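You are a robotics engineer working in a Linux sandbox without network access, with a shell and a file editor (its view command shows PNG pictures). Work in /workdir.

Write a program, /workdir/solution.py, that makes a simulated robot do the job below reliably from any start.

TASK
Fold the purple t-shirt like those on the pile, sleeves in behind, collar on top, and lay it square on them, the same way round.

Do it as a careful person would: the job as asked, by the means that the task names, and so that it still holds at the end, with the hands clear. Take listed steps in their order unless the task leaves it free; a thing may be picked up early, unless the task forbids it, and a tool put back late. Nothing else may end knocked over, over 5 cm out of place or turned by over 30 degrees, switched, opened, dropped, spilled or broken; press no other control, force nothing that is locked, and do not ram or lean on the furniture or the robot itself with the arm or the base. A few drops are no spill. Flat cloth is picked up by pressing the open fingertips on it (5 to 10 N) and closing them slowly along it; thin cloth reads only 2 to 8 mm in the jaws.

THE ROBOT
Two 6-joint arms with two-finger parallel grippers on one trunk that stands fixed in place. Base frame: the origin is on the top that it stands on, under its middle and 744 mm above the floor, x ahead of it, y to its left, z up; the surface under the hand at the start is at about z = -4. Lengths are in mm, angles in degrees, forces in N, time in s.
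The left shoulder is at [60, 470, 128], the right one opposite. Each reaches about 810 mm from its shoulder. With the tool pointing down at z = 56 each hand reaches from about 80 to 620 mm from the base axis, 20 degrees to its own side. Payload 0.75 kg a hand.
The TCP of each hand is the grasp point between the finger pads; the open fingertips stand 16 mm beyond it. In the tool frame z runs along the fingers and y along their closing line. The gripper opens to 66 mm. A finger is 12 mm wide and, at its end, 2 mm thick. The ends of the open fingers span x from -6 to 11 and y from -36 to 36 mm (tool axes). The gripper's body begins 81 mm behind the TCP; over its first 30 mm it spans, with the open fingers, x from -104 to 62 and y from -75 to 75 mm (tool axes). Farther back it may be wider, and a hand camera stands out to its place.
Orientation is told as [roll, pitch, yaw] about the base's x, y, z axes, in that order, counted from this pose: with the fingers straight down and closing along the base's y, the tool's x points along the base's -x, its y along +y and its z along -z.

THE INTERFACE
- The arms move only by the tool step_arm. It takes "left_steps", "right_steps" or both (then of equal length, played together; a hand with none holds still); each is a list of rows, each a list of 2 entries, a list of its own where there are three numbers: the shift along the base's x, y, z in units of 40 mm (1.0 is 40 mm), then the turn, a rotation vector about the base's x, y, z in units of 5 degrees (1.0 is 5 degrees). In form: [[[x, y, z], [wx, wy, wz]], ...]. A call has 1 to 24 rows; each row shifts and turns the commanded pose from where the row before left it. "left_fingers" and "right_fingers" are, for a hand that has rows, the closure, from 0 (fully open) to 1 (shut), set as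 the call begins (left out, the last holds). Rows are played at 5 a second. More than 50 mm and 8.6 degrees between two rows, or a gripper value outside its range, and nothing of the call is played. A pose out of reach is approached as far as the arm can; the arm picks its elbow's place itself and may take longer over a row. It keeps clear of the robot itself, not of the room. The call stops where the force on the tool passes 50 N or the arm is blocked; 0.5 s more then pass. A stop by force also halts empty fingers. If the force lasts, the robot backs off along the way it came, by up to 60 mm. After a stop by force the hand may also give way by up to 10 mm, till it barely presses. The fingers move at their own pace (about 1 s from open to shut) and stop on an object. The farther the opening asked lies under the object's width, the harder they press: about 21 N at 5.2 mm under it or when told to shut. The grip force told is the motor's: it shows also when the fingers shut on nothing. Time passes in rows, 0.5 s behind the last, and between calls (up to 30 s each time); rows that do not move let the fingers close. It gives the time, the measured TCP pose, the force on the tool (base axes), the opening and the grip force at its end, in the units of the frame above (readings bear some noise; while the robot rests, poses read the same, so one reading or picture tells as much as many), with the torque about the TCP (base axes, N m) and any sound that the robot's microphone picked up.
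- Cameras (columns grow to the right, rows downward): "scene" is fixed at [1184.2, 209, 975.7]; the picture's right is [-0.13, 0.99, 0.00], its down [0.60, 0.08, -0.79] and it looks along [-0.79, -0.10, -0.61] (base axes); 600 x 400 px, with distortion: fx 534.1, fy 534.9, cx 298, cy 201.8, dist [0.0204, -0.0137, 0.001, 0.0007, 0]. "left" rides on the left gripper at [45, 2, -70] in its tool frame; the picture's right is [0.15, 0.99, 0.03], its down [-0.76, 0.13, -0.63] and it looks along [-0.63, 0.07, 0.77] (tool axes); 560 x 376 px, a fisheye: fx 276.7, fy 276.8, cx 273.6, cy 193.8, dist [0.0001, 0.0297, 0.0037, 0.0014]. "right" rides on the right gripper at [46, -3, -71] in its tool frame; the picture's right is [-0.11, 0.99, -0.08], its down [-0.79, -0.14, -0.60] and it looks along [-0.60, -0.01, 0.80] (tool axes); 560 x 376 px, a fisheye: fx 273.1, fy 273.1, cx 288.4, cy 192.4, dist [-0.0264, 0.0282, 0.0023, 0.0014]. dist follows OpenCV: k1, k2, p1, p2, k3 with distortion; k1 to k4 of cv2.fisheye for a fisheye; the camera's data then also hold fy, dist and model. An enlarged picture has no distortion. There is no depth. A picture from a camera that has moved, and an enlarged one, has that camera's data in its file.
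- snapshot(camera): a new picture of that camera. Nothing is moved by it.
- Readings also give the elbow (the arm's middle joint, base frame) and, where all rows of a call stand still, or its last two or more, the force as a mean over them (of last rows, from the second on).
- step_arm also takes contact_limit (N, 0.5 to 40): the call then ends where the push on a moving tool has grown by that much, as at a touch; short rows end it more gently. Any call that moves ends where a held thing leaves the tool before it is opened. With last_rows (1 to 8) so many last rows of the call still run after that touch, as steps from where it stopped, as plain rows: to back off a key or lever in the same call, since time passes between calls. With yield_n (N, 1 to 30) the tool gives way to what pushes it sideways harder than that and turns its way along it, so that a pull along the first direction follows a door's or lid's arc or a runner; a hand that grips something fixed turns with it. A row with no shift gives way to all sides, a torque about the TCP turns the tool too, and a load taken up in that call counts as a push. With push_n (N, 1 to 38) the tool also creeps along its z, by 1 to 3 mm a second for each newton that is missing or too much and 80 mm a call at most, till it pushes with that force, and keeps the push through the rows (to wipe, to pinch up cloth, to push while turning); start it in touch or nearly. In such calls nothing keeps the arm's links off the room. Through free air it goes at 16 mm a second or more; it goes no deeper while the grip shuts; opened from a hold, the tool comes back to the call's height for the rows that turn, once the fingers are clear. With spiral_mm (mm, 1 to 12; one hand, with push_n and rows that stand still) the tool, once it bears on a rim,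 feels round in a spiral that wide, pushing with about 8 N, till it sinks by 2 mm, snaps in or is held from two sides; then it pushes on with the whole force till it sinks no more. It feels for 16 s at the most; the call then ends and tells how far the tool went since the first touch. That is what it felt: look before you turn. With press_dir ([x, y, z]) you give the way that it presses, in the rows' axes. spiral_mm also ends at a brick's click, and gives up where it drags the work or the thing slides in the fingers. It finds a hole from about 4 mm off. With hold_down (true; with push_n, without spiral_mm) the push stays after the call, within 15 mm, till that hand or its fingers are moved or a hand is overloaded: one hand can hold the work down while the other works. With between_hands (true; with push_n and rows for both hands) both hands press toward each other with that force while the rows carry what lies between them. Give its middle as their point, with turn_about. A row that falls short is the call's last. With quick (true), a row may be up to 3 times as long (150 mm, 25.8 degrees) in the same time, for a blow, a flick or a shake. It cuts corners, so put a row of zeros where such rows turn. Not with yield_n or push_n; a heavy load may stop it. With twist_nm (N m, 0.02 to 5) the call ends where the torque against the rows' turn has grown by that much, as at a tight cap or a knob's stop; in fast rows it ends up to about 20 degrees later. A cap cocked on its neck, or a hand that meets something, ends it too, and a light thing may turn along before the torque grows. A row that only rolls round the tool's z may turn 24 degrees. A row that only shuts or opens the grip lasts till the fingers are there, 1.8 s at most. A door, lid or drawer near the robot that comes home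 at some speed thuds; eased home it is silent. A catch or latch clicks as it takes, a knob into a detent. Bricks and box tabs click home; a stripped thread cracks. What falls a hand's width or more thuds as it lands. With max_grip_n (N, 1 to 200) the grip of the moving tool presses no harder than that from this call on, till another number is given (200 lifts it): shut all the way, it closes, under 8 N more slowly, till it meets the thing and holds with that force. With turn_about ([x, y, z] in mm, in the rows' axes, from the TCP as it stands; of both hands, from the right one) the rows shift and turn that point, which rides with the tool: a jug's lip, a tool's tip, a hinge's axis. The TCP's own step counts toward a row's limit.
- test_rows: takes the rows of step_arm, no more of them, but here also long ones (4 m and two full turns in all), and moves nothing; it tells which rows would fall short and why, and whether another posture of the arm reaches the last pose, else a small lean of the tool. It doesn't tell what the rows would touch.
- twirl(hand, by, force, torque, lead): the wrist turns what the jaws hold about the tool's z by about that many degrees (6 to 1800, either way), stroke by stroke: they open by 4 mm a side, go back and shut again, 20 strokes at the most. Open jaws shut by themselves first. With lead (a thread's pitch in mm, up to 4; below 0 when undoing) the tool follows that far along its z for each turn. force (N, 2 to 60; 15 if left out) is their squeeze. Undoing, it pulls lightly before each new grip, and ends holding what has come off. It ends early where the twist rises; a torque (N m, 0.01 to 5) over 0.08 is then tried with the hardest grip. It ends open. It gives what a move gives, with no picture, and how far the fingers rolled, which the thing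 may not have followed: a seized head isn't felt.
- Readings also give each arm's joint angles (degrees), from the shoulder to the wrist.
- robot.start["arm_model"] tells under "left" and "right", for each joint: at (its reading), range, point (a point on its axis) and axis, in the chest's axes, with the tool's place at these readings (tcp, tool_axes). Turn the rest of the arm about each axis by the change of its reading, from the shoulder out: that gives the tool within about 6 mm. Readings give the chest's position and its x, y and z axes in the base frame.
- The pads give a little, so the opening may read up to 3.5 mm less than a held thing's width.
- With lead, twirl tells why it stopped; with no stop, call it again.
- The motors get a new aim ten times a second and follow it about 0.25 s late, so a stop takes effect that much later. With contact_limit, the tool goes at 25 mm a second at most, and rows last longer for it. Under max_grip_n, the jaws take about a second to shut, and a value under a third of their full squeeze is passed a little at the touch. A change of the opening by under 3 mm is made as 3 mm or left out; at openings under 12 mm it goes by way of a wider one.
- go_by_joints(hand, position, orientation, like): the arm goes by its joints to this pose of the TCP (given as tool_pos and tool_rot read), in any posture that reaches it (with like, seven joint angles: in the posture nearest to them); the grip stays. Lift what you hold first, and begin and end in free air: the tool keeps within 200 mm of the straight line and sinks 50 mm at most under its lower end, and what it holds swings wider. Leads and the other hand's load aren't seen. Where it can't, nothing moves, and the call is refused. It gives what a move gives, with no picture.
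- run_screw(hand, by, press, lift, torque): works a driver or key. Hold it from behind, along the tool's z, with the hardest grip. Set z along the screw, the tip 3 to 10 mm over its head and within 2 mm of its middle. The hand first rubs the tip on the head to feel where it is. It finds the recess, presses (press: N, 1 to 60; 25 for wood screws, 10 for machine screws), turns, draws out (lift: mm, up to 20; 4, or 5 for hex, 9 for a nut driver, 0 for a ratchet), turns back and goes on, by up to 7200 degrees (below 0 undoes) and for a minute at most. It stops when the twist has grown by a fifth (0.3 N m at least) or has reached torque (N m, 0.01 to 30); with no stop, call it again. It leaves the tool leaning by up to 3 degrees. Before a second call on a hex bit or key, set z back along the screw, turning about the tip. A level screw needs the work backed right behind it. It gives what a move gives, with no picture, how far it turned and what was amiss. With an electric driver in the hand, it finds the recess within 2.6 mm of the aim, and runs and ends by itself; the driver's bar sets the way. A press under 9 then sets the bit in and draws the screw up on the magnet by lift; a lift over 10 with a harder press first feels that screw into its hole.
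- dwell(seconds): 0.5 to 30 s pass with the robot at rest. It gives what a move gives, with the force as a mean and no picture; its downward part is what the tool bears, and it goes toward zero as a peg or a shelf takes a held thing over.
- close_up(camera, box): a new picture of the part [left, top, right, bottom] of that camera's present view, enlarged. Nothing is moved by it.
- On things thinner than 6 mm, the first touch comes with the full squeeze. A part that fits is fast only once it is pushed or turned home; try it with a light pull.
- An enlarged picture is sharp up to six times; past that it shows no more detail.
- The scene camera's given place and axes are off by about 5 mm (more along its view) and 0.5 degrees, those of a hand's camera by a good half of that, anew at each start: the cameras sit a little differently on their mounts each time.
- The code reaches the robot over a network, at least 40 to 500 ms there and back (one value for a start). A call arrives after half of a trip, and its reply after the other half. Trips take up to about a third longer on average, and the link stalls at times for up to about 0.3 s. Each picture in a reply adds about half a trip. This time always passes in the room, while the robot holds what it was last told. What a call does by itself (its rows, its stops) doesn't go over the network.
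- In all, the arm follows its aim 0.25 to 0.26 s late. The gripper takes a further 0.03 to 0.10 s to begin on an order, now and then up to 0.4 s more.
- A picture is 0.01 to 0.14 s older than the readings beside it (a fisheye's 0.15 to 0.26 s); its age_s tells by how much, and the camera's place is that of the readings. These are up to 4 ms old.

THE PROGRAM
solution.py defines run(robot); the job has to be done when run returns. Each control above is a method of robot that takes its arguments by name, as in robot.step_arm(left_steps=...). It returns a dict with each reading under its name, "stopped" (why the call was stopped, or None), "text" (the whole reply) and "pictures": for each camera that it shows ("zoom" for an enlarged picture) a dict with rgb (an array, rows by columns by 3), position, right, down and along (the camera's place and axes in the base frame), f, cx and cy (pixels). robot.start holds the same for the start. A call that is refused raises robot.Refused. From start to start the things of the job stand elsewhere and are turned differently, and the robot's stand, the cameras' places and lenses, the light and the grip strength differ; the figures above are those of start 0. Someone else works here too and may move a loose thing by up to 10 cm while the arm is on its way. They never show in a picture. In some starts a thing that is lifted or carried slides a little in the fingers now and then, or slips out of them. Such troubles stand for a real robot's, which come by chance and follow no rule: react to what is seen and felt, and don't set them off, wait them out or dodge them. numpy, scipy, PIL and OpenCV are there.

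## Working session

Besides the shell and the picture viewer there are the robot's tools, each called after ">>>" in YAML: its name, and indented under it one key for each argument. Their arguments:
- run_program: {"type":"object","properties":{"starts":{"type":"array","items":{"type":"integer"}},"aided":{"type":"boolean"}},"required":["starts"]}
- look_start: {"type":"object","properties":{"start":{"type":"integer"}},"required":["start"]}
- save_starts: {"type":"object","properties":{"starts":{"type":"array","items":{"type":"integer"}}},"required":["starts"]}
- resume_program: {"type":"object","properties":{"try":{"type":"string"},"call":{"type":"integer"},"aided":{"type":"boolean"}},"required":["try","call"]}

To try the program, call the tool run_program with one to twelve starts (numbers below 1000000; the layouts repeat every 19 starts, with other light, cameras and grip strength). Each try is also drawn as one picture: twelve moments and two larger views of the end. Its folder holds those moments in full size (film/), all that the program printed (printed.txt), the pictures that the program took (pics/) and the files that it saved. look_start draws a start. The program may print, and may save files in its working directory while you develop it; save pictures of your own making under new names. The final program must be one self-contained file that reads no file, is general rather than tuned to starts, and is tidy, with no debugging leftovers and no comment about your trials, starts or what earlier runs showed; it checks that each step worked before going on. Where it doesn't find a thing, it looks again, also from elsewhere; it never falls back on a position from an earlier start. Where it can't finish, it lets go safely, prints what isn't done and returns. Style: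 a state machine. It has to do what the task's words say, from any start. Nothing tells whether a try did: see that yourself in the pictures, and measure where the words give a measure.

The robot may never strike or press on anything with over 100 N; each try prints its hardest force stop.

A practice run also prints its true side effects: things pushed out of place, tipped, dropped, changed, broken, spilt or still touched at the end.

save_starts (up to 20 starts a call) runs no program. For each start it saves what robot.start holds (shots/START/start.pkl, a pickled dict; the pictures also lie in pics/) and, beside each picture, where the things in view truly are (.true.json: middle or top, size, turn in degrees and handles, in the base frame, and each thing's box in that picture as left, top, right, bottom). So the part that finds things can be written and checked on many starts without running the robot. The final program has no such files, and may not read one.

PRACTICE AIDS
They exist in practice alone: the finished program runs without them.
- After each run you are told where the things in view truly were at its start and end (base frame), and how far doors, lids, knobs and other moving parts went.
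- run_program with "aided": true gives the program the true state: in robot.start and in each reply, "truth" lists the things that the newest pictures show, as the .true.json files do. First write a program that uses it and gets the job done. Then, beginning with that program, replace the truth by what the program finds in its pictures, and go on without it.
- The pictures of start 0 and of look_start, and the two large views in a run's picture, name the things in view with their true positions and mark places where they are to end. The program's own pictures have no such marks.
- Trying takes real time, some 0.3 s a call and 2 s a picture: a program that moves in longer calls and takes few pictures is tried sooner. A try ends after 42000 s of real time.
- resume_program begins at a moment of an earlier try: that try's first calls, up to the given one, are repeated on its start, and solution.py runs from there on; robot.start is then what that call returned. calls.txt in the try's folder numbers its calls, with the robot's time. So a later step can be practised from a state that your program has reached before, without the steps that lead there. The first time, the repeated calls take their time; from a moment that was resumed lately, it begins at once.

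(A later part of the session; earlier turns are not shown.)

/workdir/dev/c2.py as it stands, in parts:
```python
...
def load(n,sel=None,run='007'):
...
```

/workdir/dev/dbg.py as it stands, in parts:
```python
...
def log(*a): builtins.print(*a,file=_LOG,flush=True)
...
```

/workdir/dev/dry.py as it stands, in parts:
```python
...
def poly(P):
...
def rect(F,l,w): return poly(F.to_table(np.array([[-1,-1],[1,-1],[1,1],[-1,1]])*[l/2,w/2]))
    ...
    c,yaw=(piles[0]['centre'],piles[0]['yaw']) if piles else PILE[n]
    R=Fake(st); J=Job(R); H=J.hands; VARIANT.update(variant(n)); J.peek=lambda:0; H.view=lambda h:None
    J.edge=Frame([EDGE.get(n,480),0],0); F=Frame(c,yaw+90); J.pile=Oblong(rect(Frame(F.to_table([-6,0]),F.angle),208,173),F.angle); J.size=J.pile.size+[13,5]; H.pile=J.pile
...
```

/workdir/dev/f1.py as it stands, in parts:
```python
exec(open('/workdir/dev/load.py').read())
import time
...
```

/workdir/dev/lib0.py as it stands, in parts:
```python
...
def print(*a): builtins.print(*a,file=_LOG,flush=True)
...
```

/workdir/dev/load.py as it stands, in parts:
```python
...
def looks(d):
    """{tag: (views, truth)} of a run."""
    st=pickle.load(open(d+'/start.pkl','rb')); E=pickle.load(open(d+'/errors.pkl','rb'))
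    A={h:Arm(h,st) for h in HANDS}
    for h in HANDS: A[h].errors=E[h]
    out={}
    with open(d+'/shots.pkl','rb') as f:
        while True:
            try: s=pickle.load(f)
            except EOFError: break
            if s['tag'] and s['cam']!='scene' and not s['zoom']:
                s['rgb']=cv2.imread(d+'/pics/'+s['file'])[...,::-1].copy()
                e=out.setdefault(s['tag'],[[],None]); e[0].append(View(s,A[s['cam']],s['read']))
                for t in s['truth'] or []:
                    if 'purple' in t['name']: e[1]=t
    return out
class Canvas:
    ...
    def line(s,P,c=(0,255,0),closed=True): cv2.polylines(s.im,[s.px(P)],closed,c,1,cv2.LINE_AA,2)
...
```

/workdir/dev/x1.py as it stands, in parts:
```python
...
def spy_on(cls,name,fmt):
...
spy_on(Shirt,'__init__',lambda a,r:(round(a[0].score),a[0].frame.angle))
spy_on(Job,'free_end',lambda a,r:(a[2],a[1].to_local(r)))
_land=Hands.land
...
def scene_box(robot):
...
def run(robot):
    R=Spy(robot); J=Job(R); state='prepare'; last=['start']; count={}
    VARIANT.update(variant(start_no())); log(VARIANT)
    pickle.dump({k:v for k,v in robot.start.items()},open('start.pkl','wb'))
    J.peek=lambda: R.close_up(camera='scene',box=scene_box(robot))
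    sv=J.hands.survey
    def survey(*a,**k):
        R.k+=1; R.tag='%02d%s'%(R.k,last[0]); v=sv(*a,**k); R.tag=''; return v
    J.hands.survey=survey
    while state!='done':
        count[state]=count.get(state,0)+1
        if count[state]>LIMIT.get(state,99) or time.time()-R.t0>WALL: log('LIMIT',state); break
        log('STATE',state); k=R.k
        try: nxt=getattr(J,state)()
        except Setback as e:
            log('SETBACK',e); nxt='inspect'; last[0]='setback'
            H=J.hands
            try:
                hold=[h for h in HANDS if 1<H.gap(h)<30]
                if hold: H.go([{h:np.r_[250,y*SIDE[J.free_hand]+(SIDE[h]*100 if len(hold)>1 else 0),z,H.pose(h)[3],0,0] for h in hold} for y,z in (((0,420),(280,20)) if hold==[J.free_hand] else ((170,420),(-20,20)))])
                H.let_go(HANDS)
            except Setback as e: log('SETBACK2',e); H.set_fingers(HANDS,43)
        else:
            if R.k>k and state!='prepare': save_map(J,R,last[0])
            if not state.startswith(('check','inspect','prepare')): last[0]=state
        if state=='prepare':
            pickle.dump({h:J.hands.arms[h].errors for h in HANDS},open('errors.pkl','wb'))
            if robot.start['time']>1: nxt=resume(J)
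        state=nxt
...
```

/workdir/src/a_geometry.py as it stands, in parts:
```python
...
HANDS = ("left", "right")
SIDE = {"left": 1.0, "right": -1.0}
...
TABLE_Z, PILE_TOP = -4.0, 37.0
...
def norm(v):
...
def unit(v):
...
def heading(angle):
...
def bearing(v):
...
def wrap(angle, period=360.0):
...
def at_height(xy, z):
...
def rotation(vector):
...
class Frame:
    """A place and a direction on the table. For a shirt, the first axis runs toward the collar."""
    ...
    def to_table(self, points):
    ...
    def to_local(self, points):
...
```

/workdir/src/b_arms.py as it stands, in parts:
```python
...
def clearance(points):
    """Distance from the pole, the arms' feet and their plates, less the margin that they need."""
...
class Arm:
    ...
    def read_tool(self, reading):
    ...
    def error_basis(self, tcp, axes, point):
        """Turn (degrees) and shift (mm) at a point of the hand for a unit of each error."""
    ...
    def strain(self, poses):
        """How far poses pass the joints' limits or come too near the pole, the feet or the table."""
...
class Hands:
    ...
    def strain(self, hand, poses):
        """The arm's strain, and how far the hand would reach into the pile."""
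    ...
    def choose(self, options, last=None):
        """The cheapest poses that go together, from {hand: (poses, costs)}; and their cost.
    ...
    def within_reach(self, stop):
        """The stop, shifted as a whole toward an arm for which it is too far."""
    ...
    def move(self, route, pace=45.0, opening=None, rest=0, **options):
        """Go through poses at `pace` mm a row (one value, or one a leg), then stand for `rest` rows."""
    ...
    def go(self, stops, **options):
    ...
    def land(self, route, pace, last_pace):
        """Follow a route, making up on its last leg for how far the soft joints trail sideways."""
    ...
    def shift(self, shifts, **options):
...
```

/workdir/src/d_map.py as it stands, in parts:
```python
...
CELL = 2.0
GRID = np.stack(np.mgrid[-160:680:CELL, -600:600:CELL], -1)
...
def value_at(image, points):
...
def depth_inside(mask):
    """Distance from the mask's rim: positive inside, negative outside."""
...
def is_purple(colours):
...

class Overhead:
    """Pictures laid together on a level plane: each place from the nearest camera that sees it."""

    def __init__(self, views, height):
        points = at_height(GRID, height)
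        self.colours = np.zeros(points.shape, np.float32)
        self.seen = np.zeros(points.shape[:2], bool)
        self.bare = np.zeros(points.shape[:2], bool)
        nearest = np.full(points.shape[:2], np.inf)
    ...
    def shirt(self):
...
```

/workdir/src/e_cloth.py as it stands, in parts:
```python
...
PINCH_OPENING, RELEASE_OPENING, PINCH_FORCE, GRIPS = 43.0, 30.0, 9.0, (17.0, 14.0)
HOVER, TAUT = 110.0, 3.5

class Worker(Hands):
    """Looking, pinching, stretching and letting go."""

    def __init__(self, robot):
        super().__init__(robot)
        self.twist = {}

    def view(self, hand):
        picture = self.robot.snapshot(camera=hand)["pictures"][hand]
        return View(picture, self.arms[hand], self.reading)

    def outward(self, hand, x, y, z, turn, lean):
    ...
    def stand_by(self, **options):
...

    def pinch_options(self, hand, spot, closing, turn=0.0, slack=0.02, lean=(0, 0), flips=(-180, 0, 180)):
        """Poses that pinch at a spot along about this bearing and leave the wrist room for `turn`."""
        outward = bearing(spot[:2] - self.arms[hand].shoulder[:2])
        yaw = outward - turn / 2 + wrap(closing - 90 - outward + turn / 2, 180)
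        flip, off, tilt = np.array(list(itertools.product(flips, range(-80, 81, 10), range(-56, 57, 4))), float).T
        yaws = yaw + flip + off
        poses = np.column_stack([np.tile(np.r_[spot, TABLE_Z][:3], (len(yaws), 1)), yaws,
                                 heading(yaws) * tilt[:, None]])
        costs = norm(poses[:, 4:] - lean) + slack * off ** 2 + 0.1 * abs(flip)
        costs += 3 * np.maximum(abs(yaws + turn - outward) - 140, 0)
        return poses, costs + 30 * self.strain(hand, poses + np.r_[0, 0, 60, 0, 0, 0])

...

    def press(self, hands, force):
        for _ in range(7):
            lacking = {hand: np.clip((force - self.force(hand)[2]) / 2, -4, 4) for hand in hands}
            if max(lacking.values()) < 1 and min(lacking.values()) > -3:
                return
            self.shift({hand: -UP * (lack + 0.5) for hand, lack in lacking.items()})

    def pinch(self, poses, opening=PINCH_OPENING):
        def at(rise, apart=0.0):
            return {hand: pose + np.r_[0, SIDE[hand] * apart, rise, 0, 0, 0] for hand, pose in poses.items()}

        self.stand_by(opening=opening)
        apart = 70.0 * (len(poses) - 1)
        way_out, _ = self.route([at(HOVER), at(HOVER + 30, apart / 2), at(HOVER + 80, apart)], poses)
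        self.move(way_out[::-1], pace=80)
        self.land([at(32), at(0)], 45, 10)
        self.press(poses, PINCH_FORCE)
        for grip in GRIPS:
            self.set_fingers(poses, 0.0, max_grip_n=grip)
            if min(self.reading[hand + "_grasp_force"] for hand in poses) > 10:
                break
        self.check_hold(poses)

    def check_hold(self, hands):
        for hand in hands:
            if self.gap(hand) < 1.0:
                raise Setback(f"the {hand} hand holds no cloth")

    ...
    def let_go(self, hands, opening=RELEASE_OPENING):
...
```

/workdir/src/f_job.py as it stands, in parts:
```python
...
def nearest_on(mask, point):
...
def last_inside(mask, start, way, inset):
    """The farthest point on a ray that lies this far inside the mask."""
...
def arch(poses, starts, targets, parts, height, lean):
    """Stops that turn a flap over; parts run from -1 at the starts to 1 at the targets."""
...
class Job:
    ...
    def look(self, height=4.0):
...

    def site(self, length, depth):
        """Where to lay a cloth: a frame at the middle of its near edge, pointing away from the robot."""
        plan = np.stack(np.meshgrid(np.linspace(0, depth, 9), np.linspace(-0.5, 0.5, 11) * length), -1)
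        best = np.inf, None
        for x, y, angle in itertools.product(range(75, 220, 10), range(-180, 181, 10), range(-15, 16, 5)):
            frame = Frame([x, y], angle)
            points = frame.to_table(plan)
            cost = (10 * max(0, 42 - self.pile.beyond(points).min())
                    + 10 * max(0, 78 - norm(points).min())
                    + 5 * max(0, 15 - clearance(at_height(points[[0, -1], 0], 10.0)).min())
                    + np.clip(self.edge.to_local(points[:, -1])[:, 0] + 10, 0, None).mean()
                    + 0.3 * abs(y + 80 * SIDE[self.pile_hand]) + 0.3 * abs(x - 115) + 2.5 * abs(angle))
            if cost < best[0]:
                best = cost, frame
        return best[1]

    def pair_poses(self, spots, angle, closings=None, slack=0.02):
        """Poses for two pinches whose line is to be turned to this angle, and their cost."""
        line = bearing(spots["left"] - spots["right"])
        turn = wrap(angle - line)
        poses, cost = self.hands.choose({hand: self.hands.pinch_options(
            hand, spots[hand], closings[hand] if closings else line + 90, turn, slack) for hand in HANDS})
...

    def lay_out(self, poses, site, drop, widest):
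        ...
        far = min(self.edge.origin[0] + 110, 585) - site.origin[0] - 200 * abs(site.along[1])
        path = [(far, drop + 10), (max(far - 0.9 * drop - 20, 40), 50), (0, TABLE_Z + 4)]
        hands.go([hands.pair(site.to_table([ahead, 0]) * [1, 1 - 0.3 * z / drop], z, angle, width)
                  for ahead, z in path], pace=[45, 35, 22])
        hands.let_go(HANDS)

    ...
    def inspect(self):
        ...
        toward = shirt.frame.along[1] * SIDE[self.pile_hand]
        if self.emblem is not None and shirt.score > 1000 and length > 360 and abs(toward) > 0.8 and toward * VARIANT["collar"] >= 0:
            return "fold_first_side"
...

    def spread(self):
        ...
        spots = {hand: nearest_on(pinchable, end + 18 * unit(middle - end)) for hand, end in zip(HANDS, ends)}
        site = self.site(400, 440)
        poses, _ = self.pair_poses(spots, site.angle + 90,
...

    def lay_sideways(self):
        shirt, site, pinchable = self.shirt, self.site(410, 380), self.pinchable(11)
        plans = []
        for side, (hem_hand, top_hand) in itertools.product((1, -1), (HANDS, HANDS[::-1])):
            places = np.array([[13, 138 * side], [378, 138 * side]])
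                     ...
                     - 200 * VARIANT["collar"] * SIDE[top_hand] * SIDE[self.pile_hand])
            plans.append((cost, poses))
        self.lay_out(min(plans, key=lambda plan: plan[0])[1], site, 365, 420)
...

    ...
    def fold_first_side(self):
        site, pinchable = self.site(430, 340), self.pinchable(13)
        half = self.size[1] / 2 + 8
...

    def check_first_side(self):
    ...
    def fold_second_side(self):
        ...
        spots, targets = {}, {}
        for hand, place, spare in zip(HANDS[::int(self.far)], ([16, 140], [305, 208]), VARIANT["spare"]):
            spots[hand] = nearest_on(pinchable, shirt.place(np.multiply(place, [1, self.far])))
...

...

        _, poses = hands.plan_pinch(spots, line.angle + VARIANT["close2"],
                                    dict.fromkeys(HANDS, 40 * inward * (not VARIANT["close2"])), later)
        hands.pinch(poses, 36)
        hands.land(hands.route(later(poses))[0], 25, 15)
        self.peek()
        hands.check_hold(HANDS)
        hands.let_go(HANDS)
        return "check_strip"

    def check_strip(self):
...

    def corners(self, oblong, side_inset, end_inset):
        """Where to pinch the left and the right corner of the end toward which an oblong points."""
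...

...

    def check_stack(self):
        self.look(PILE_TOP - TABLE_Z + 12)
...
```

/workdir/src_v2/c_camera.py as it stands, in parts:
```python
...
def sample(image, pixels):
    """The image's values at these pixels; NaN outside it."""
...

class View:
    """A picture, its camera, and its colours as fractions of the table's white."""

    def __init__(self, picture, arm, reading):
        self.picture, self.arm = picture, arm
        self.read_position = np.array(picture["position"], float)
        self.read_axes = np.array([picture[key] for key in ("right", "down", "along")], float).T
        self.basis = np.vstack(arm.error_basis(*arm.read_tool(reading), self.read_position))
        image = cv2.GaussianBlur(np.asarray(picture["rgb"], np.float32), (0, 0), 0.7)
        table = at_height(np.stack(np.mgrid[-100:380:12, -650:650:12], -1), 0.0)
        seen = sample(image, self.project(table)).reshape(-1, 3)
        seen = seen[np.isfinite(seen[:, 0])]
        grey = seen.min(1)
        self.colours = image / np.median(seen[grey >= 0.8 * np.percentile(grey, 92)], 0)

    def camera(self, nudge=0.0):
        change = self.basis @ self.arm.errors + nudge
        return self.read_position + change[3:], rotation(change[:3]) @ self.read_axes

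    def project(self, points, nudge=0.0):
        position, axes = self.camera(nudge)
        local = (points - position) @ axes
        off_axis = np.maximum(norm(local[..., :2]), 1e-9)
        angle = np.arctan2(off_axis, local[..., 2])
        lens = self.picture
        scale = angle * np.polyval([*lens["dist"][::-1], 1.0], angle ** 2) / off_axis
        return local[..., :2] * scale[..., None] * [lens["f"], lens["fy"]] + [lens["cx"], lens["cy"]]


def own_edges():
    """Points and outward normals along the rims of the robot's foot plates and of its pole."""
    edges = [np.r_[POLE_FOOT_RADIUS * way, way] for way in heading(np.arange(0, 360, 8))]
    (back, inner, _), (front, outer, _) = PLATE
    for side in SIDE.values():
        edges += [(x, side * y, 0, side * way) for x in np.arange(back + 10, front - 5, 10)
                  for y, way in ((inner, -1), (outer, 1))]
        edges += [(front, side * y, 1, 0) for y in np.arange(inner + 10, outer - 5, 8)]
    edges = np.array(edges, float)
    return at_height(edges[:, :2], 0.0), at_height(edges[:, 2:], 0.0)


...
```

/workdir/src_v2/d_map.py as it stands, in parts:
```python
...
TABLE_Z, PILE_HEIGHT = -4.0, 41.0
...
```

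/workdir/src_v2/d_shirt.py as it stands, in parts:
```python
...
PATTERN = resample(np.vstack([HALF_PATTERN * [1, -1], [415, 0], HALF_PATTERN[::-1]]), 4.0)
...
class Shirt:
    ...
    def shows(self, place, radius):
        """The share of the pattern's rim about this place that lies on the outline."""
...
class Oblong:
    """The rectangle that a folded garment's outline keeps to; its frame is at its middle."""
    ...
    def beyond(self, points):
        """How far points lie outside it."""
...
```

View /workdir/m1.png

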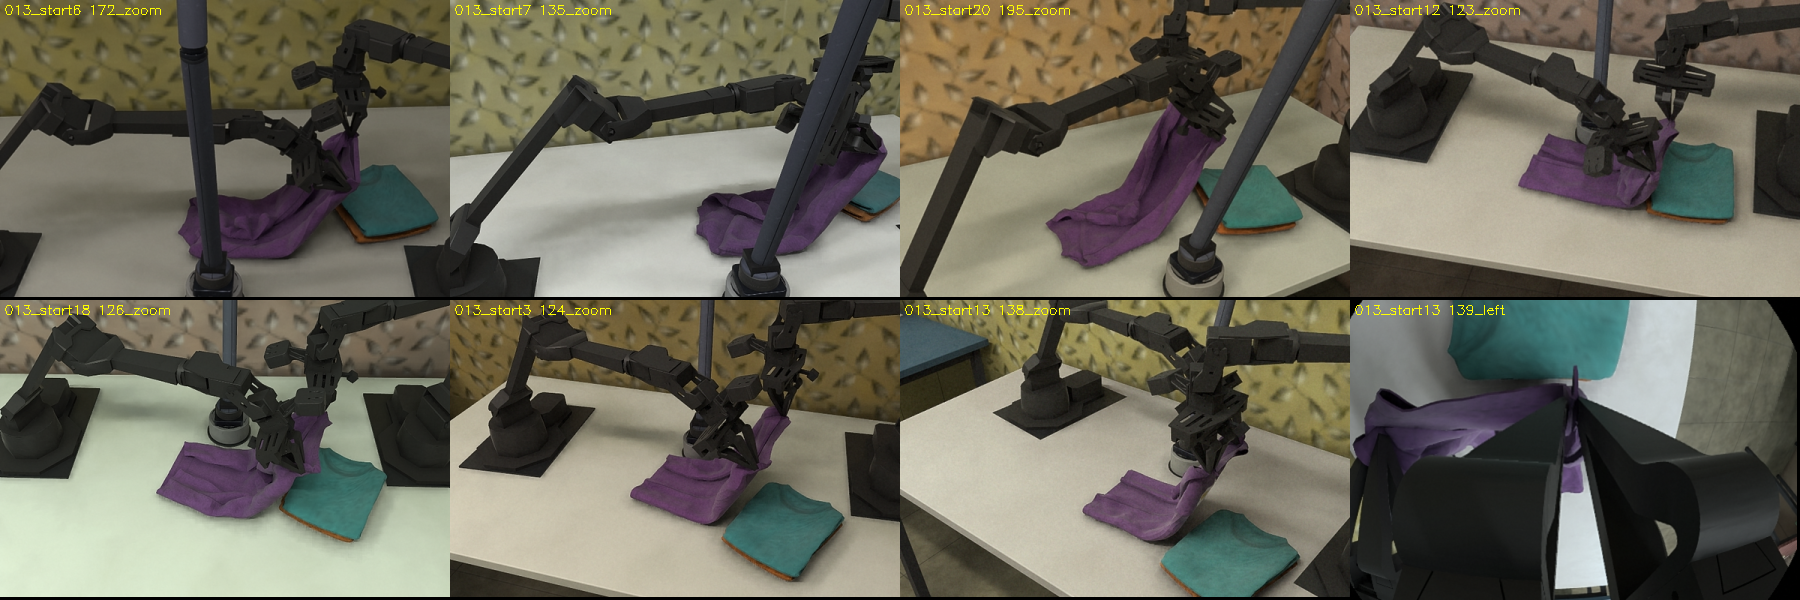

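View /workdir/m.png

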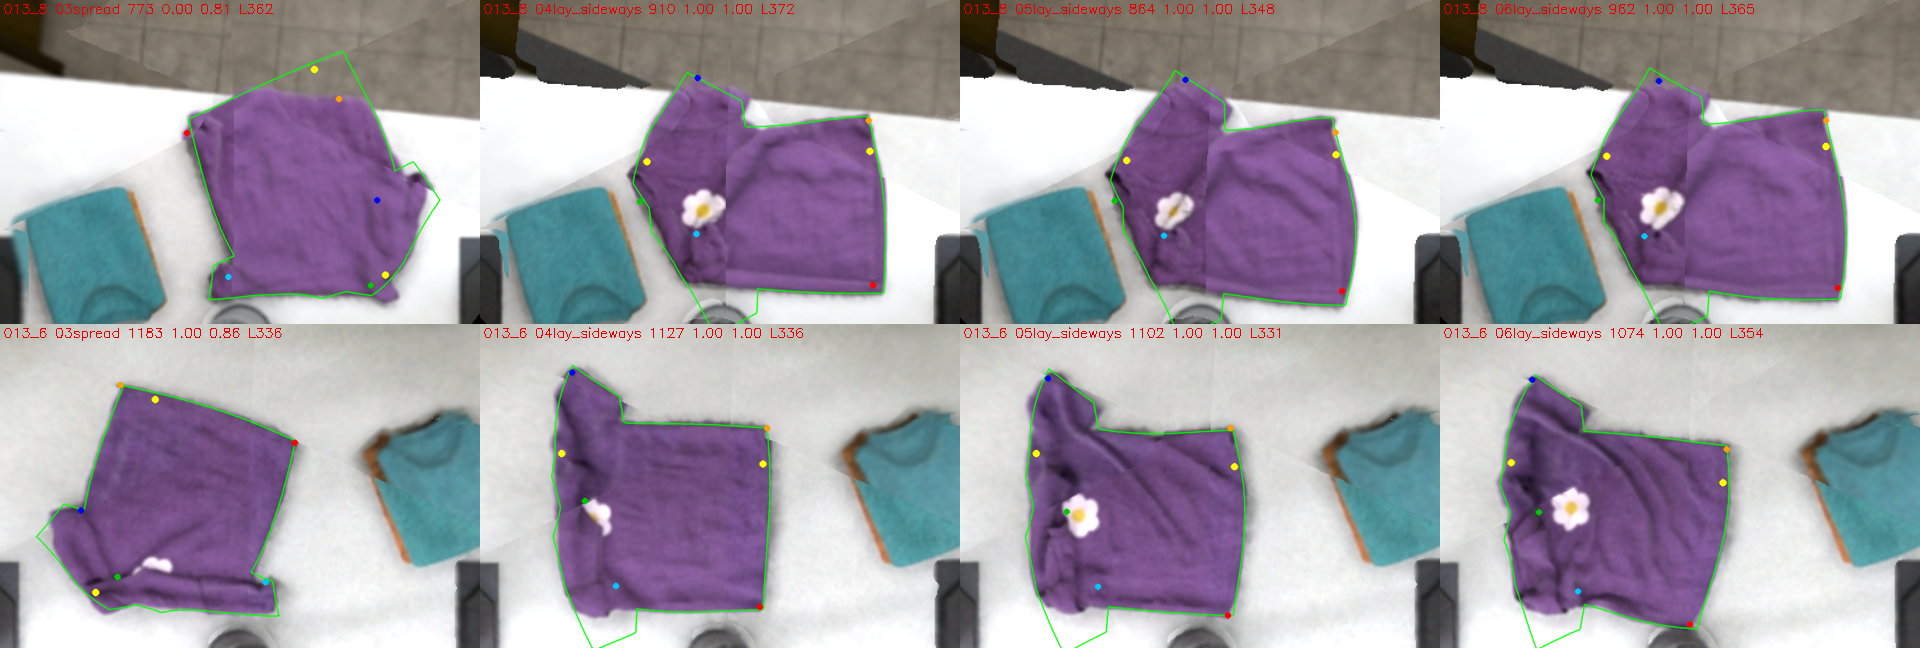

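```bash
cd /workdir; rm -rf src_v3; cp -r src src_v3
python - <<'E'
p='src/c_camera.py'; s=open(p).read()
a=s.index("class View"); b=s.index("def own_edges")
s=s[:a]+'''class View:
    """A fixed camera's picture, with its colours as fractions of the table's white."""

    def __init__(self, picture):
        self.picture = picture
        self.position = np.array(picture["position"], float)
        self.axes = np.array([picture[key] for key in ("right", "down", "along")], float).T
        image = cv2.GaussianBlur(np.asarray(picture["rgb"], np.float32), (0, 0), 0.7)
        table = at_height(np.stack(np.mgrid[-100:380:12, -650:650:12], -1), 0.0)
        seen = sample(image, self.project(table)).reshape(-1, 3)
        seen = seen[np.isfinite(seen[:, 0])]
        grey = seen.min(1)
        self.colours = image / np.median(seen[grey >= 0.8 * np.percentile(grey, 92)], 0)

    def camera(self, nudge=0.0):
        return self.position, self.axes

    def radius(self, angle):
        """How far from the picture's middle, in focal lengths, a ray at this angle lands."""
        k1, k2, _, _, k3 = self.picture["dist"]
        return np.tan(angle) * np.polyval([k3, k2, k1, 1.0], np.tan(angle) ** 2)

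    def project(self, points, nudge=0.0):
        position, axes = self.camera(nudge)
        local = (points - position) @ axes
        off_axis = np.maximum(norm(local[..., :2]), 1e-9)
        scale = self.radius(np.arctan2(off_axis, local[..., 2])) / off_axis
        lens = self.picture
        return local[..., :2] * scale[..., None] * [lens["f"], lens["fy"]] + [lens["cx"], lens["cy"]]


class HandView(View):
    """A picture from the fisheye camera on a hand."""

    def __init__(self, picture, arm, reading):
        self.arm = arm
        self.basis = np.vstack(arm.error_basis(*arm.read_tool(reading), np.array(picture["position"])))
        super().__init__(picture)

    def camera(self, nudge=0.0):
        change = self.basis @ self.arm.errors + nudge
        return self.position + change[3:], rotation(change[:3]) @ self.axes

    def radius(self, angle):
        return angle * np.polyval([*self.picture["dist"][::-1], 1.0], angle ** 2)


'''+s[b:]
open(p,'w').write(s)
p='dev/load.py'; s=open(p).read(); s=s.replace("append(View(","append(HandView("); open(p,'w').write(s)

p='src/d_map.py'; s=open(p).read()
s=s.replace('''class Overhead:''','''def slide_of(view, mask, part, expected):
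    """By how much a part of the shirt's mask has to be shifted to lie where this view shows it."""
    colours = np.nan_to_num(sample(view.colours, view.project(at_height(GRID, TABLE_Z + 6))))
    evidence = np.where(is_purple(colours), 1.0, -1.0 * (colours.min(-1) > 0.55))
    depth = depth_inside(mask)
    band = part & (abs(depth) < 20)
    offsets = np.stack(np.mgrid[-56:57:CELL, -56:57:CELL], -1).reshape(-1, 2)
    agreement = value_at(evidence, GRID[band][::7] + expected + offsets[:, None]) * np.sign(depth[band][::7])
    return expected + offsets[(agreement.mean(1) - (norm(offsets) / 180) ** 2).argmax()]


class Overhead:''')
open(p,'w').write(s)

p='src/e_cloth.py'; s=open(p).read()
s=s.replace('''        return View(picture, self.arms[hand], self.reading)
''','''        return HandView(picture, self.arms[hand], self.reading)

    def scene(self):
        return View(self.robot.snapshot(camera="scene")["pictures"]["scene"])
''')
a=s.index("    def pinch_options"); b=s.index("    def press")
s=s[:a]+'''    def pinch_options(self, hand, spot, closing, turn=0.0, slack=0.02, scoop=0.0, flips=(-180, 0, 180)):
        """Poses that pinch at a spot along about this bearing and leave the wrist room for `turn`.

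        With `scoop`, the fingers point that many degrees along the bearing, to get under an edge.
        """
        outward = bearing(spot[:2] - self.arms[hand].shoulder[:2])
        yaw = outward - turn / 2 + wrap(closing - 90 - outward + turn / 2, 180)
        flip, off, lean = np.array(list(itertools.product(flips, range(-80, 81, 10), range(-56, 57, 4))), float).T
        yaws = yaw + flip + off
        poses = np.column_stack([np.tile(np.r_[spot, TABLE_Z][:3], (len(yaws), 1)), yaws,
                                 heading(yaws) * lean[:, None] + scoop * heading(closing + off)])
        costs = abs(lean) + slack * off ** 2 + 0.1 * abs(flip)
        costs += 3 * np.maximum(abs(yaws + turn - outward) - 140, 0)
        return poses, costs + 30 * self.strain(hand, poses + np.r_[0, 0, 60, 0, 0, 0])

    def plan_pinch(self, spots, closings, later, scoop=0.0):
        """Poses for two pinches, each hand that way round in which the stops `later(poses)` go best."""
        plans = []
        for flips in itertools.product((-180, 0, 180), repeat=2):
            options = {hand: self.pinch_options(hand, spots[hand], closings[hand], 0.0, 0.2, scoop, [flip])
                       for hand, flip in zip(HANDS, flips)}
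            if not any(flips) or max(costs.min() for _, costs in options.values()) < 250:
                poses, cost = self.choose(options)
                stops = later(poses)
                stops.append({hand: stop + [0, 0, HOVER, 0, 0, 0] for hand, stop in stops[-1].items()})
                plans.append((cost + 1.5 * self.route(stops, poses)[1], poses))
        return min(plans, key=lambda plan: plan[0])

'''+s[b:]
a=s.index("    def pinch(self"); b=s.index("    def check_hold")
s=s[:a]+'''    def pinch(self, poses, opening=PINCH_OPENING, creep=0.0):
        """Press the open fingers on the cloth and shut them, while the hands creep toward each other."""
        inward = inward_of(poses)

        def at(rise, apart=0.0):
            return {hand: pose + np.r_[[0, SIDE[hand] * apart] - creep * inward[hand], rise, 0, 0, 0]
                    for hand, pose in poses.items()}

        self.stand_by(opening=opening)
        apart = 70.0 * (len(poses) - 1)
        way_out, _ = self.route([at(HOVER), at(HOVER + 30, apart / 2), at(HOVER + 80, apart)], poses)
        self.move(way_out[::-1], pace=80)
        self.land([at(40), at(0)], 45, 11)
        self.press(poses, PINCH_FORCE)
        for grip, by in zip(GRIPS, (creep, 0.0)):
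            self.shift({hand: np.r_[by * inward[hand], 0] for hand in poses}, pace=by / 6 + 0.01,
                       opening=0.0, max_grip_n=grip, rest=4 * bool(by))
            if min(self.reading[hand + "_grasp_force"] for hand in poses) > 10:
                break
        self.check_hold(poses)

'''+s[b:]
s=s.replace('''class Worker(Hands):''','''def inward_of(places):
    """For each hand's place, the way toward the other hand's."""
    middle = np.mean([place[:2] for place in places.values()], 0)
    return {hand: unit(middle - place[:2]) for hand, place in places.items()}


class Worker(Hands):''')
open(p,'w').write(s)

p='src/f_job.py'; s=open(p).read()
a=s.index("    def site"); b=s.index("    def pair_poses")
s=s[:a]+'''    def site(self, length, depth, on_table):
        """Where to lay a cloth: a frame at the middle of its near edge, pointing away from the robot."""
        plan = np.stack(np.meshgrid(np.linspace(0, depth, 9), np.linspace(-0.5, 0.5, 11) * length), -1)
        side = SIDE[self.pile_hand]
        best = np.inf, None
        for x, y, angle in itertools.product(range(75, 220, 10), range(-180, 181, 10), range(-15, 16, 5)):
            frame = Frame([x, y], angle)
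            points = frame.to_table(plan)
            cost = (10 * max(0, 38 - self.pile.beyond(points).min())
                    + 10 * max(0, 78 - norm(points).min())
                    + 3 * max(0, -clearance(at_height(points[[0, -1], 0], 10.0)).min())
                    + 2 * max(0, self.edge.to_local(frame.to_table([on_table, 100 * side]))[0])
                    + 0.3 * abs(y + 80 * side) + 0.3 * abs(x - 135) + 4 * abs(angle))
            if cost < best[0]:
                best = cost, frame
        return best[1]

'''+s[b:]
s=s.replace("self.site(400, 440)","self.site(400, 440, 400)").replace("self.site(410, 380)","self.site(410, 380, 340)").replace("self.site(430, 340)","self.site(425, 340, 305)")
s=s.replace('''        path = [(far, drop + 10), (max(far - 0.9 * drop - 20, 40), 50), (0, TABLE_Z + 4)]''','''        path = [(far, drop), (0.88 * far, 0.82 * drop), (0.36 * far, 0.42 * drop), (25, 22), (0, TABLE_Z + 4)]''')
s=s.replace("for ahead, z in path], pace=[45, 35, 22])","for ahead, z in path], pace=[45, 35, 35, 30, 20])")
s=s.replace('''shirt.score > 1000 and length > 360 and abs(toward) > 0.8 and toward * VARIANT["collar"] >= 0:''','''shirt.score > 850 and length > 350 and toward > 0.8:''')
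a=s.index("        for side, (hem_hand, top_hand)"); b=s.index("            plans.append((cost, poses))")
s=s[:a]+'''        for side in (1, -1):
            places = np.array([[13, 138 * side], [378, 138 * side]])
            wanted = shirt.place(places)
            found = np.array([nearest_on(pinchable, point) for point in wanted])
            poses, cost = self.pair_poses({self.free_hand: found[0], self.pile_hand: found[1]}, site.angle + 90)
            turned_over = side == SIDE[self.free_hand]
            sideways = shirt.frame.along[1] * SIDE[self.pile_hand] > 0.8
            cost += (2 * norm(found - wanted).sum() + 150 * (1 - shirt.shows(places[0], 70))
                     + 100 * (1 - shirt.shows(places[1], 70))
                     + 100 * (turned_over == (self.face_up and not sideways)))
'''+s[b:]
s=s.replace('''([16, 140], [305, 208]), VARIANT["spare"])''','''([16, 140], [305, 208]), (25, 45))''')
s=s.replace('''        _, poses = hands.plan_pinch(spots, line.angle + VARIANT["close2"],
                                    dict.fromkeys(HANDS, 40 * inward * (not VARIANT["close2"])), later)''','''        _, poses = hands.plan_pinch(spots, dict.fromkeys(HANDS, line.angle + 90), later)''')
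s=s.replace('''        self.peek()
        hands.check_hold(HANDS)
        hands.let_go(HANDS)
        return "check_strip"''','''        hands.check_hold(HANDS)
        hands.let_go(HANDS)
        return "check_strip"''')
a=s.index("    def corners(self"); b=s.index("    def check_stack")
s=s[:a]+'''    def sides(self, frame, along, inset):
        """Places inside the left and the right edge of the folded shirt."""
        return np.array([last_inside(self.mask, frame.to_table([along, 0]), way, 0) - inset * way
                         for way in (frame.across, -frame.across)])

    def plan_side_pinch(self, spots, frame, later):
        closings = {hand: bearing(frame.across * (way @ frame.across)) for hand, way in inward_of(spots).items()}
        return self.hands.plan_pinch(spots, closings, later, VARIANT["scoop"])

    def halve(self):
        hands, strip = self.hands, self.strip.frame
        hem = np.array([-self.strip.size[0] / 2, 0])
        corners = np.array([last_inside(self.mask, side, strip.along, 0) - 13 * strip.along
                            for side in self.sides(strip, self.strip.size[0] / 2 - 55, 17)])
        held = strip.to_local(corners)[:, 0].mean()
        flap = (held - hem[0] - VARIANT["spare3"] + VARIANT["past"]) / 2
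        pile_edge = strip.to_local(self.pile.rim)[:, 0].min()
        slide = max(min(pile_edge - 235, strip.to_local([0, 0])[0] - 50) - hem[0], 0)
        height = flap + 20

        def drawn(poses):
            return [{hand: np.r_[pose[:2] + part * (slide - 0.55 * height) * strip.along, TABLE_Z + z, pose[3], 0, 0]
                     for hand, pose in poses.items()} for part, z in ((0.2, 0.5 * height), (1, height))]

        def folded(poses, hem_end):
            targets = {hand: hem_end - VARIANT["past"] * strip.along + pose[:2] - corners.mean(0)
                       for hand, pose in poses.items()}
            starts = {hand: target + 2 * flap * strip.along for hand, target in targets.items()}
            return arch(poses, starts, targets, (-0.1, 0.2, 0.5, 0.8, 1.0), VARIANT["z3"], 40 * strip.along)

        _, poses = min((self.plan_side_pinch(
            dict(zip(order, corners)), strip,
            lambda poses: drawn(poses) + folded(poses, strip.to_table(hem + [slide, 0])))
            for order in (HANDS, HANDS[::-1])), key=lambda plan: plan[0])
        end = strip.to_local(GRID)[..., 0] < hem[0] + 70
        before = slide_of(hands.scene(), self.mask, end, np.zeros(2))
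        hands.pinch(poses, 34, 6)
        hands.go(drawn(poses), pace=25, rest=1)
        hands.check_hold(HANDS)
        self.hem_end = (self.sides(strip, hem[0] + 30, 0).mean(0) - 30 * strip.along - before
                        + slide_of(hands.scene(), self.mask, end, before + slide * strip.along))
        hands.land(hands.route(folded(poses, self.hem_end))[0], 25, 15)
        hands.check_hold(HANDS)
        hands.let_go(HANDS)
        return "check_packet"

    def check_packet(self):
        self.look(14.0)
        self.packet = Oblong(self.mask, self.strip.frame.angle + 180)
        self.peek(np.r_[self.packet.frame.origin, 20])
        return "stack"

    def stack(self):
        hands, pile, packet = self.hands, self.pile.frame, self.packet.frame
        half = self.packet.size[0] / 2
        along = np.clip(packet.to_local(self.hem_end)[0] - 18, half - 85, half - VARIANT["inset4"])
        sides = self.sides(packet, along, 25)
        middle, drop = sides.mean(0), along + half
        turn = wrap(pile.angle - packet.angle)
        last = Frame(pile.to_table([4 + along, packet.to_local(middle)[1]]), pile.angle)
        high, pitch = PILE_TOP + drop + 20, VARIANT["pitch"]
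        lifted, above = middle - 0.45 * drop * packet.along, last.to_table([-VARIANT["back"] * drop, 0])
        between = (lifted + above) / 2
        between[0] = max(between[0], 210)
        path = [(middle - 10 * packet.along, 70, 0, pitch / 2), (lifted, high, 0, pitch),
                ((lifted + between) / 2, high, 0.25, pitch), (between, high, 0.5, pitch),
                ((between + above) / 2, high, 0.75, pitch), (above, high, 1, pitch),
                (last.to_table([-0.7 * drop, 0]), PILE_TOP + 0.85 * drop, 1, pitch),
                (last.to_table([-0.4 * drop, 0]), PILE_TOP + 0.6 * drop, 1, 30),
                (last.to_table([-20, 0]), PILE_TOP + 50, 1, 30), (last.origin, PILE_TOP + 14, 1, 20)]

        def later(poses):
            stops = []
            for place, z, part, lean in path:
                frame = Frame(place, packet.angle + part * turn)
                stop = {}
                for hand, pose in poses.items():
                    aside = (pose[:2] - middle) @ packet.across
                    stop[hand] = np.r_[frame.to_table([0, aside + VARIANT["pull"] * np.sign(aside)]), z, pose[3] + part * turn,
                                       lean * frame.along - 25 * np.sign(aside) * frame.across]
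                stops.append(hands.within_reach(stop))
            return stops

        order = HANDS if pile.along[0] > 0 else HANDS[::-1]
        _, poses = self.plan_side_pinch(dict(zip(order, sides)), packet, later)
        hands.pinch(poses, 40, 14)
        route, _ = hands.route(later(poses))
        hands.move(route[:6], pace=30, rest=1)
        hands.check_hold(HANDS)
        self.peek()
        hands.land(route[6:], 20, 15)
        self.peek()
        hands.let_go(HANDS)
        self.hands.stand_by()
        self.peek(np.r_[pile.origin, 50])
        return "check_stack"

'''+s[b:]
open(p,'w').write(s)

p='dev/x1.py'; s=open(p).read()
s=s.replace("spy_on(Job,'free_end',lambda a,r:(a[2],a[1].to_local(r)))","""_so=slide_of
def slide_of(*a):
    r=_so(*a); log('   slide_of',a[3],r,SPY[0].shirt() and SPY[0].shirt()['own_corners'][:2]); return r
SPY=[None]
def zoom(R,st,centre,half=230):
    p=st['pictures']['scene']; d=np.array(centre,float)-p['position']; z=d@p['along']
    u,v=p['cx']+p['f']*(d@p['right'])/z,p['cy']+p['f']*(d@p['down'])/z; w=p['f']*half/z; h=w*2/3
    u=np.clip(u,w,600-w); v=np.clip(v,h,400-h); R.close_up(camera='scene',box=[int(u-w),int(v-h),int(u+w),int(v+h)])""")
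s=s.replace("J.peek=lambda: R.close_up(camera='scene',box=scene_box(robot))","SPY[0]=R; J.peek=lambda c=None,half=230: zoom(R,robot.start,(J.hands.pose('left')[:3]+J.hands.pose('right')[:3])/2-[0,0,30] if c is None else c,half)")
open(p,'w').write(s)
p='dev/dry.py'; s=open(p).read(); s=s.replace("J.peek=lambda:0;","J.peek=lambda *a:0; H.scene=lambda:0; slide_of=lambda v,m,p,e:e;"); open(p,'w').write(s)
E
cat > dev/e11.py <<'E'
VARIANT={}
STARTS=[0,4,6,18,9,7,20,8,12,14,13,3]
LIMIT={'spread':2,'lay_sideways':4,'fold_first_side':2}; WALL=2600
def variant(n):
    i=STARTS.index(n) if n in STARTS else n
    return dict(scoop=8, spare3=25, past=5, z3=[25,42][i%2], inset4=[38,55][i//6%2], pitch=[20,45][i//2%2], back=0.85, pull=[0,5][i//3%2])
E
cat > dev/dry_seq.py <<'E'
import os
way=SIDE[J.pile_hand]
S=J.site(410,380,340)
F=Frame(S.to_table([138,-way*195]),S.angle+90*way); J.mask=poly(F.to_table(PATTERN)); J.emblem=F.to_table([305,0]); J.face_up=True
assert J.inspect()=='fold_first_side'
J.fold_first_side()
S=J.site(425,340,305); F=Frame(S.to_table([85,-way*203]),S.angle+90*way); J.mask=poly(F.to_table(PATTERN))&(S.to_local(GRID)[...,0]>-4); J.face_up=False
assert J.check_first_side()=='fold_second_side'
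J.fold_second_side()
J.mask=rect(Frame(S.to_table([85,way*7]),S.angle+90),420,178); J.check_strip()
show=lambda t:out.append('      %s '%t+' '.join(str(H.pose(h)) for h in HANDS)) if os.environ.get('V') else 0
_p,_l=H.pinch,H.let_go
H.pinch=lambda *a:(_p(*a),show('pinch')); H.let_go=lambda *a:(show('letgo'),_l(*a))
J.halve()
J.face_up=True
J.mask=rect(Frame(J.hem_end+80*J.strip.frame.along,S.angle+90),212,178); J.check_packet(); J.stack(); J.look()
print(S.origin,S.angle,end=' ')
E
cat > dev/dry.sh <<'E'
cd /workdir/dev; (python dry.py $1 0 1 2 3 4 5 6 7 8 9 > /tmp/d1.txt 2>&1 &  python dry.py $1 10 11 12 13 14 15 16 17 18 > /tmp/d2.txt 2>&1; wait); cat /tmp/d1.txt /tmp/d2.txt | sed 's/array//g; s/\.,//g; s/  */ /g' | cut -c1-200
E
sh dev/dry.sh e11; cd dev; V=1 python dry.py e11 0 7 12
```

```text
[135. -80.] 0.0 0 t=102 cpu 5
[135. 110.] 0.0 1 t=103 cpu 5
[105. -90.] 0.0 2 t=101 cpu 5
[ 135. -130.] -5.0 3 t=104 cpu 5
[ 135. -120.] 0.0 4 t=102 cpu 5
[135. 120.] 0.0 5 t=103 cpu 5
[135. 80.] 0.0 6 t=100 cpu 5
[135. 80.] 0.0 7 t=101 cpu 5
[ 85. -120.] 0.0 8
t=103 cpu 5
 land<pinch<<lambda><stack [2, 10] {'left': ([ 93 -77 36 -90 8 -0.]), 'right': ([250 -77 36 90 -8 28.])}
 land<pinch<<lambda><stack [11, 11] {'left': ([ 93 -77 -4 -90 8 -0.]), 'right': ([250 -77 -4 90 -8 28.])}
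[ 165. -120.] 0.0 9 t=101 cpu 5
[ 125. -130.] -5.0 10 t=105 cpu 5
[135. -80.] 0.0 11 t=102 cpu 5
[ 85. -120.] 0.0 12
t=101 cpu 5
 land<pinch<<lambda><stack [1, 10] {'left': ([ 93 -71 36 -80 8 1.]), 'right': ([250 -71 36 90 -8 24.])}
 land<pinch<<lambda><stack [10, 10] {'left': ([ 93 -71 -4 -80 8 1.]), 'right': ([250 -71 -4 90 -8 24.])}
[ 135. -100.] 0.0 13 t=103 cpu 5
[105. -80.] 0.0 14 t=100 cpu 5
[135. -80.] 0.0 15 t=103 cpu 5
[135. -80.] 0.0 16 t=101 cpu 5
[ 115. -100.] 0.0 17 t=101 cpu 5
[ 145. -130.] -5.0 18 t=104 cpu 5
[135. -80.] 0.0 0
t=102 cpu 5
      pinch [291. 124.  -4. -90.  -8.   0.] [148. 123.  -4.  90.   8.  12.]
      letgo [292. -55.  21. -90.   8.   0.] [149. -56.  21.  90.  16.  28.]
      pinch [157. -32.  -4. -90.   8.  -0.] [286. -32.  -4.  90.  -8.  28.]
      letgo [ 215.  386.   51. -189.   -6.    6.] [195. 259.  51.  -9.  12.  46.]
[135.  80.] 0.0 7
t=101 cpu 5
      pinch [ 149. -124.   -4.  -90.    8.   -8.] [ 292. -123.   -4.   90.   -8.    4.]
      letgo [148.  54.  38. -90.  -0. -37.] [291.  55.  38.  90.  -6.   6.]
      pinch [154.  32.  -4. -90.   8.  -0.] [283.  32.  -4.  90.  -8.  28.]
      letgo [ 320. -233.   51. -146.   28.  -48.] [ 397. -349.   51.   34.    3.   32.]
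[  85. -120.] 0.0 12
t=101 cpu 5
      pinch [ 96.  83.  -4. -90.   8.  -4.] [243.  84.  -4.  90.  -8.   8.]
      letgo [  97. -106.   21.  -90.   -6.   -6.] [ 244. -105.   21.   90.    0.   40.]
   land<pinch<<lambda><stack [1, 10] {'left': array([ 93., -71.,  36., -80.,   8.,   1.]), 'right': array([250., -71.,  36.,  90.,  -8.,  24.])}
   land<pinch<<lambda><stack [10, 10] {'left': array([ 93., -71.,  -4., -80.,   8.,   1.]), 'right': array([250., -71.,  -4.,  90.,  -8.,  24.])}
      pinch [107. -71.  -4. -80.   8.   1.] [236. -71.  -4.  90.  -8.  24.]
      letgo [  61.  288.   51. -165.  -22.   -9.] [ 72. 159.  51.   5. -22.  23.]
```

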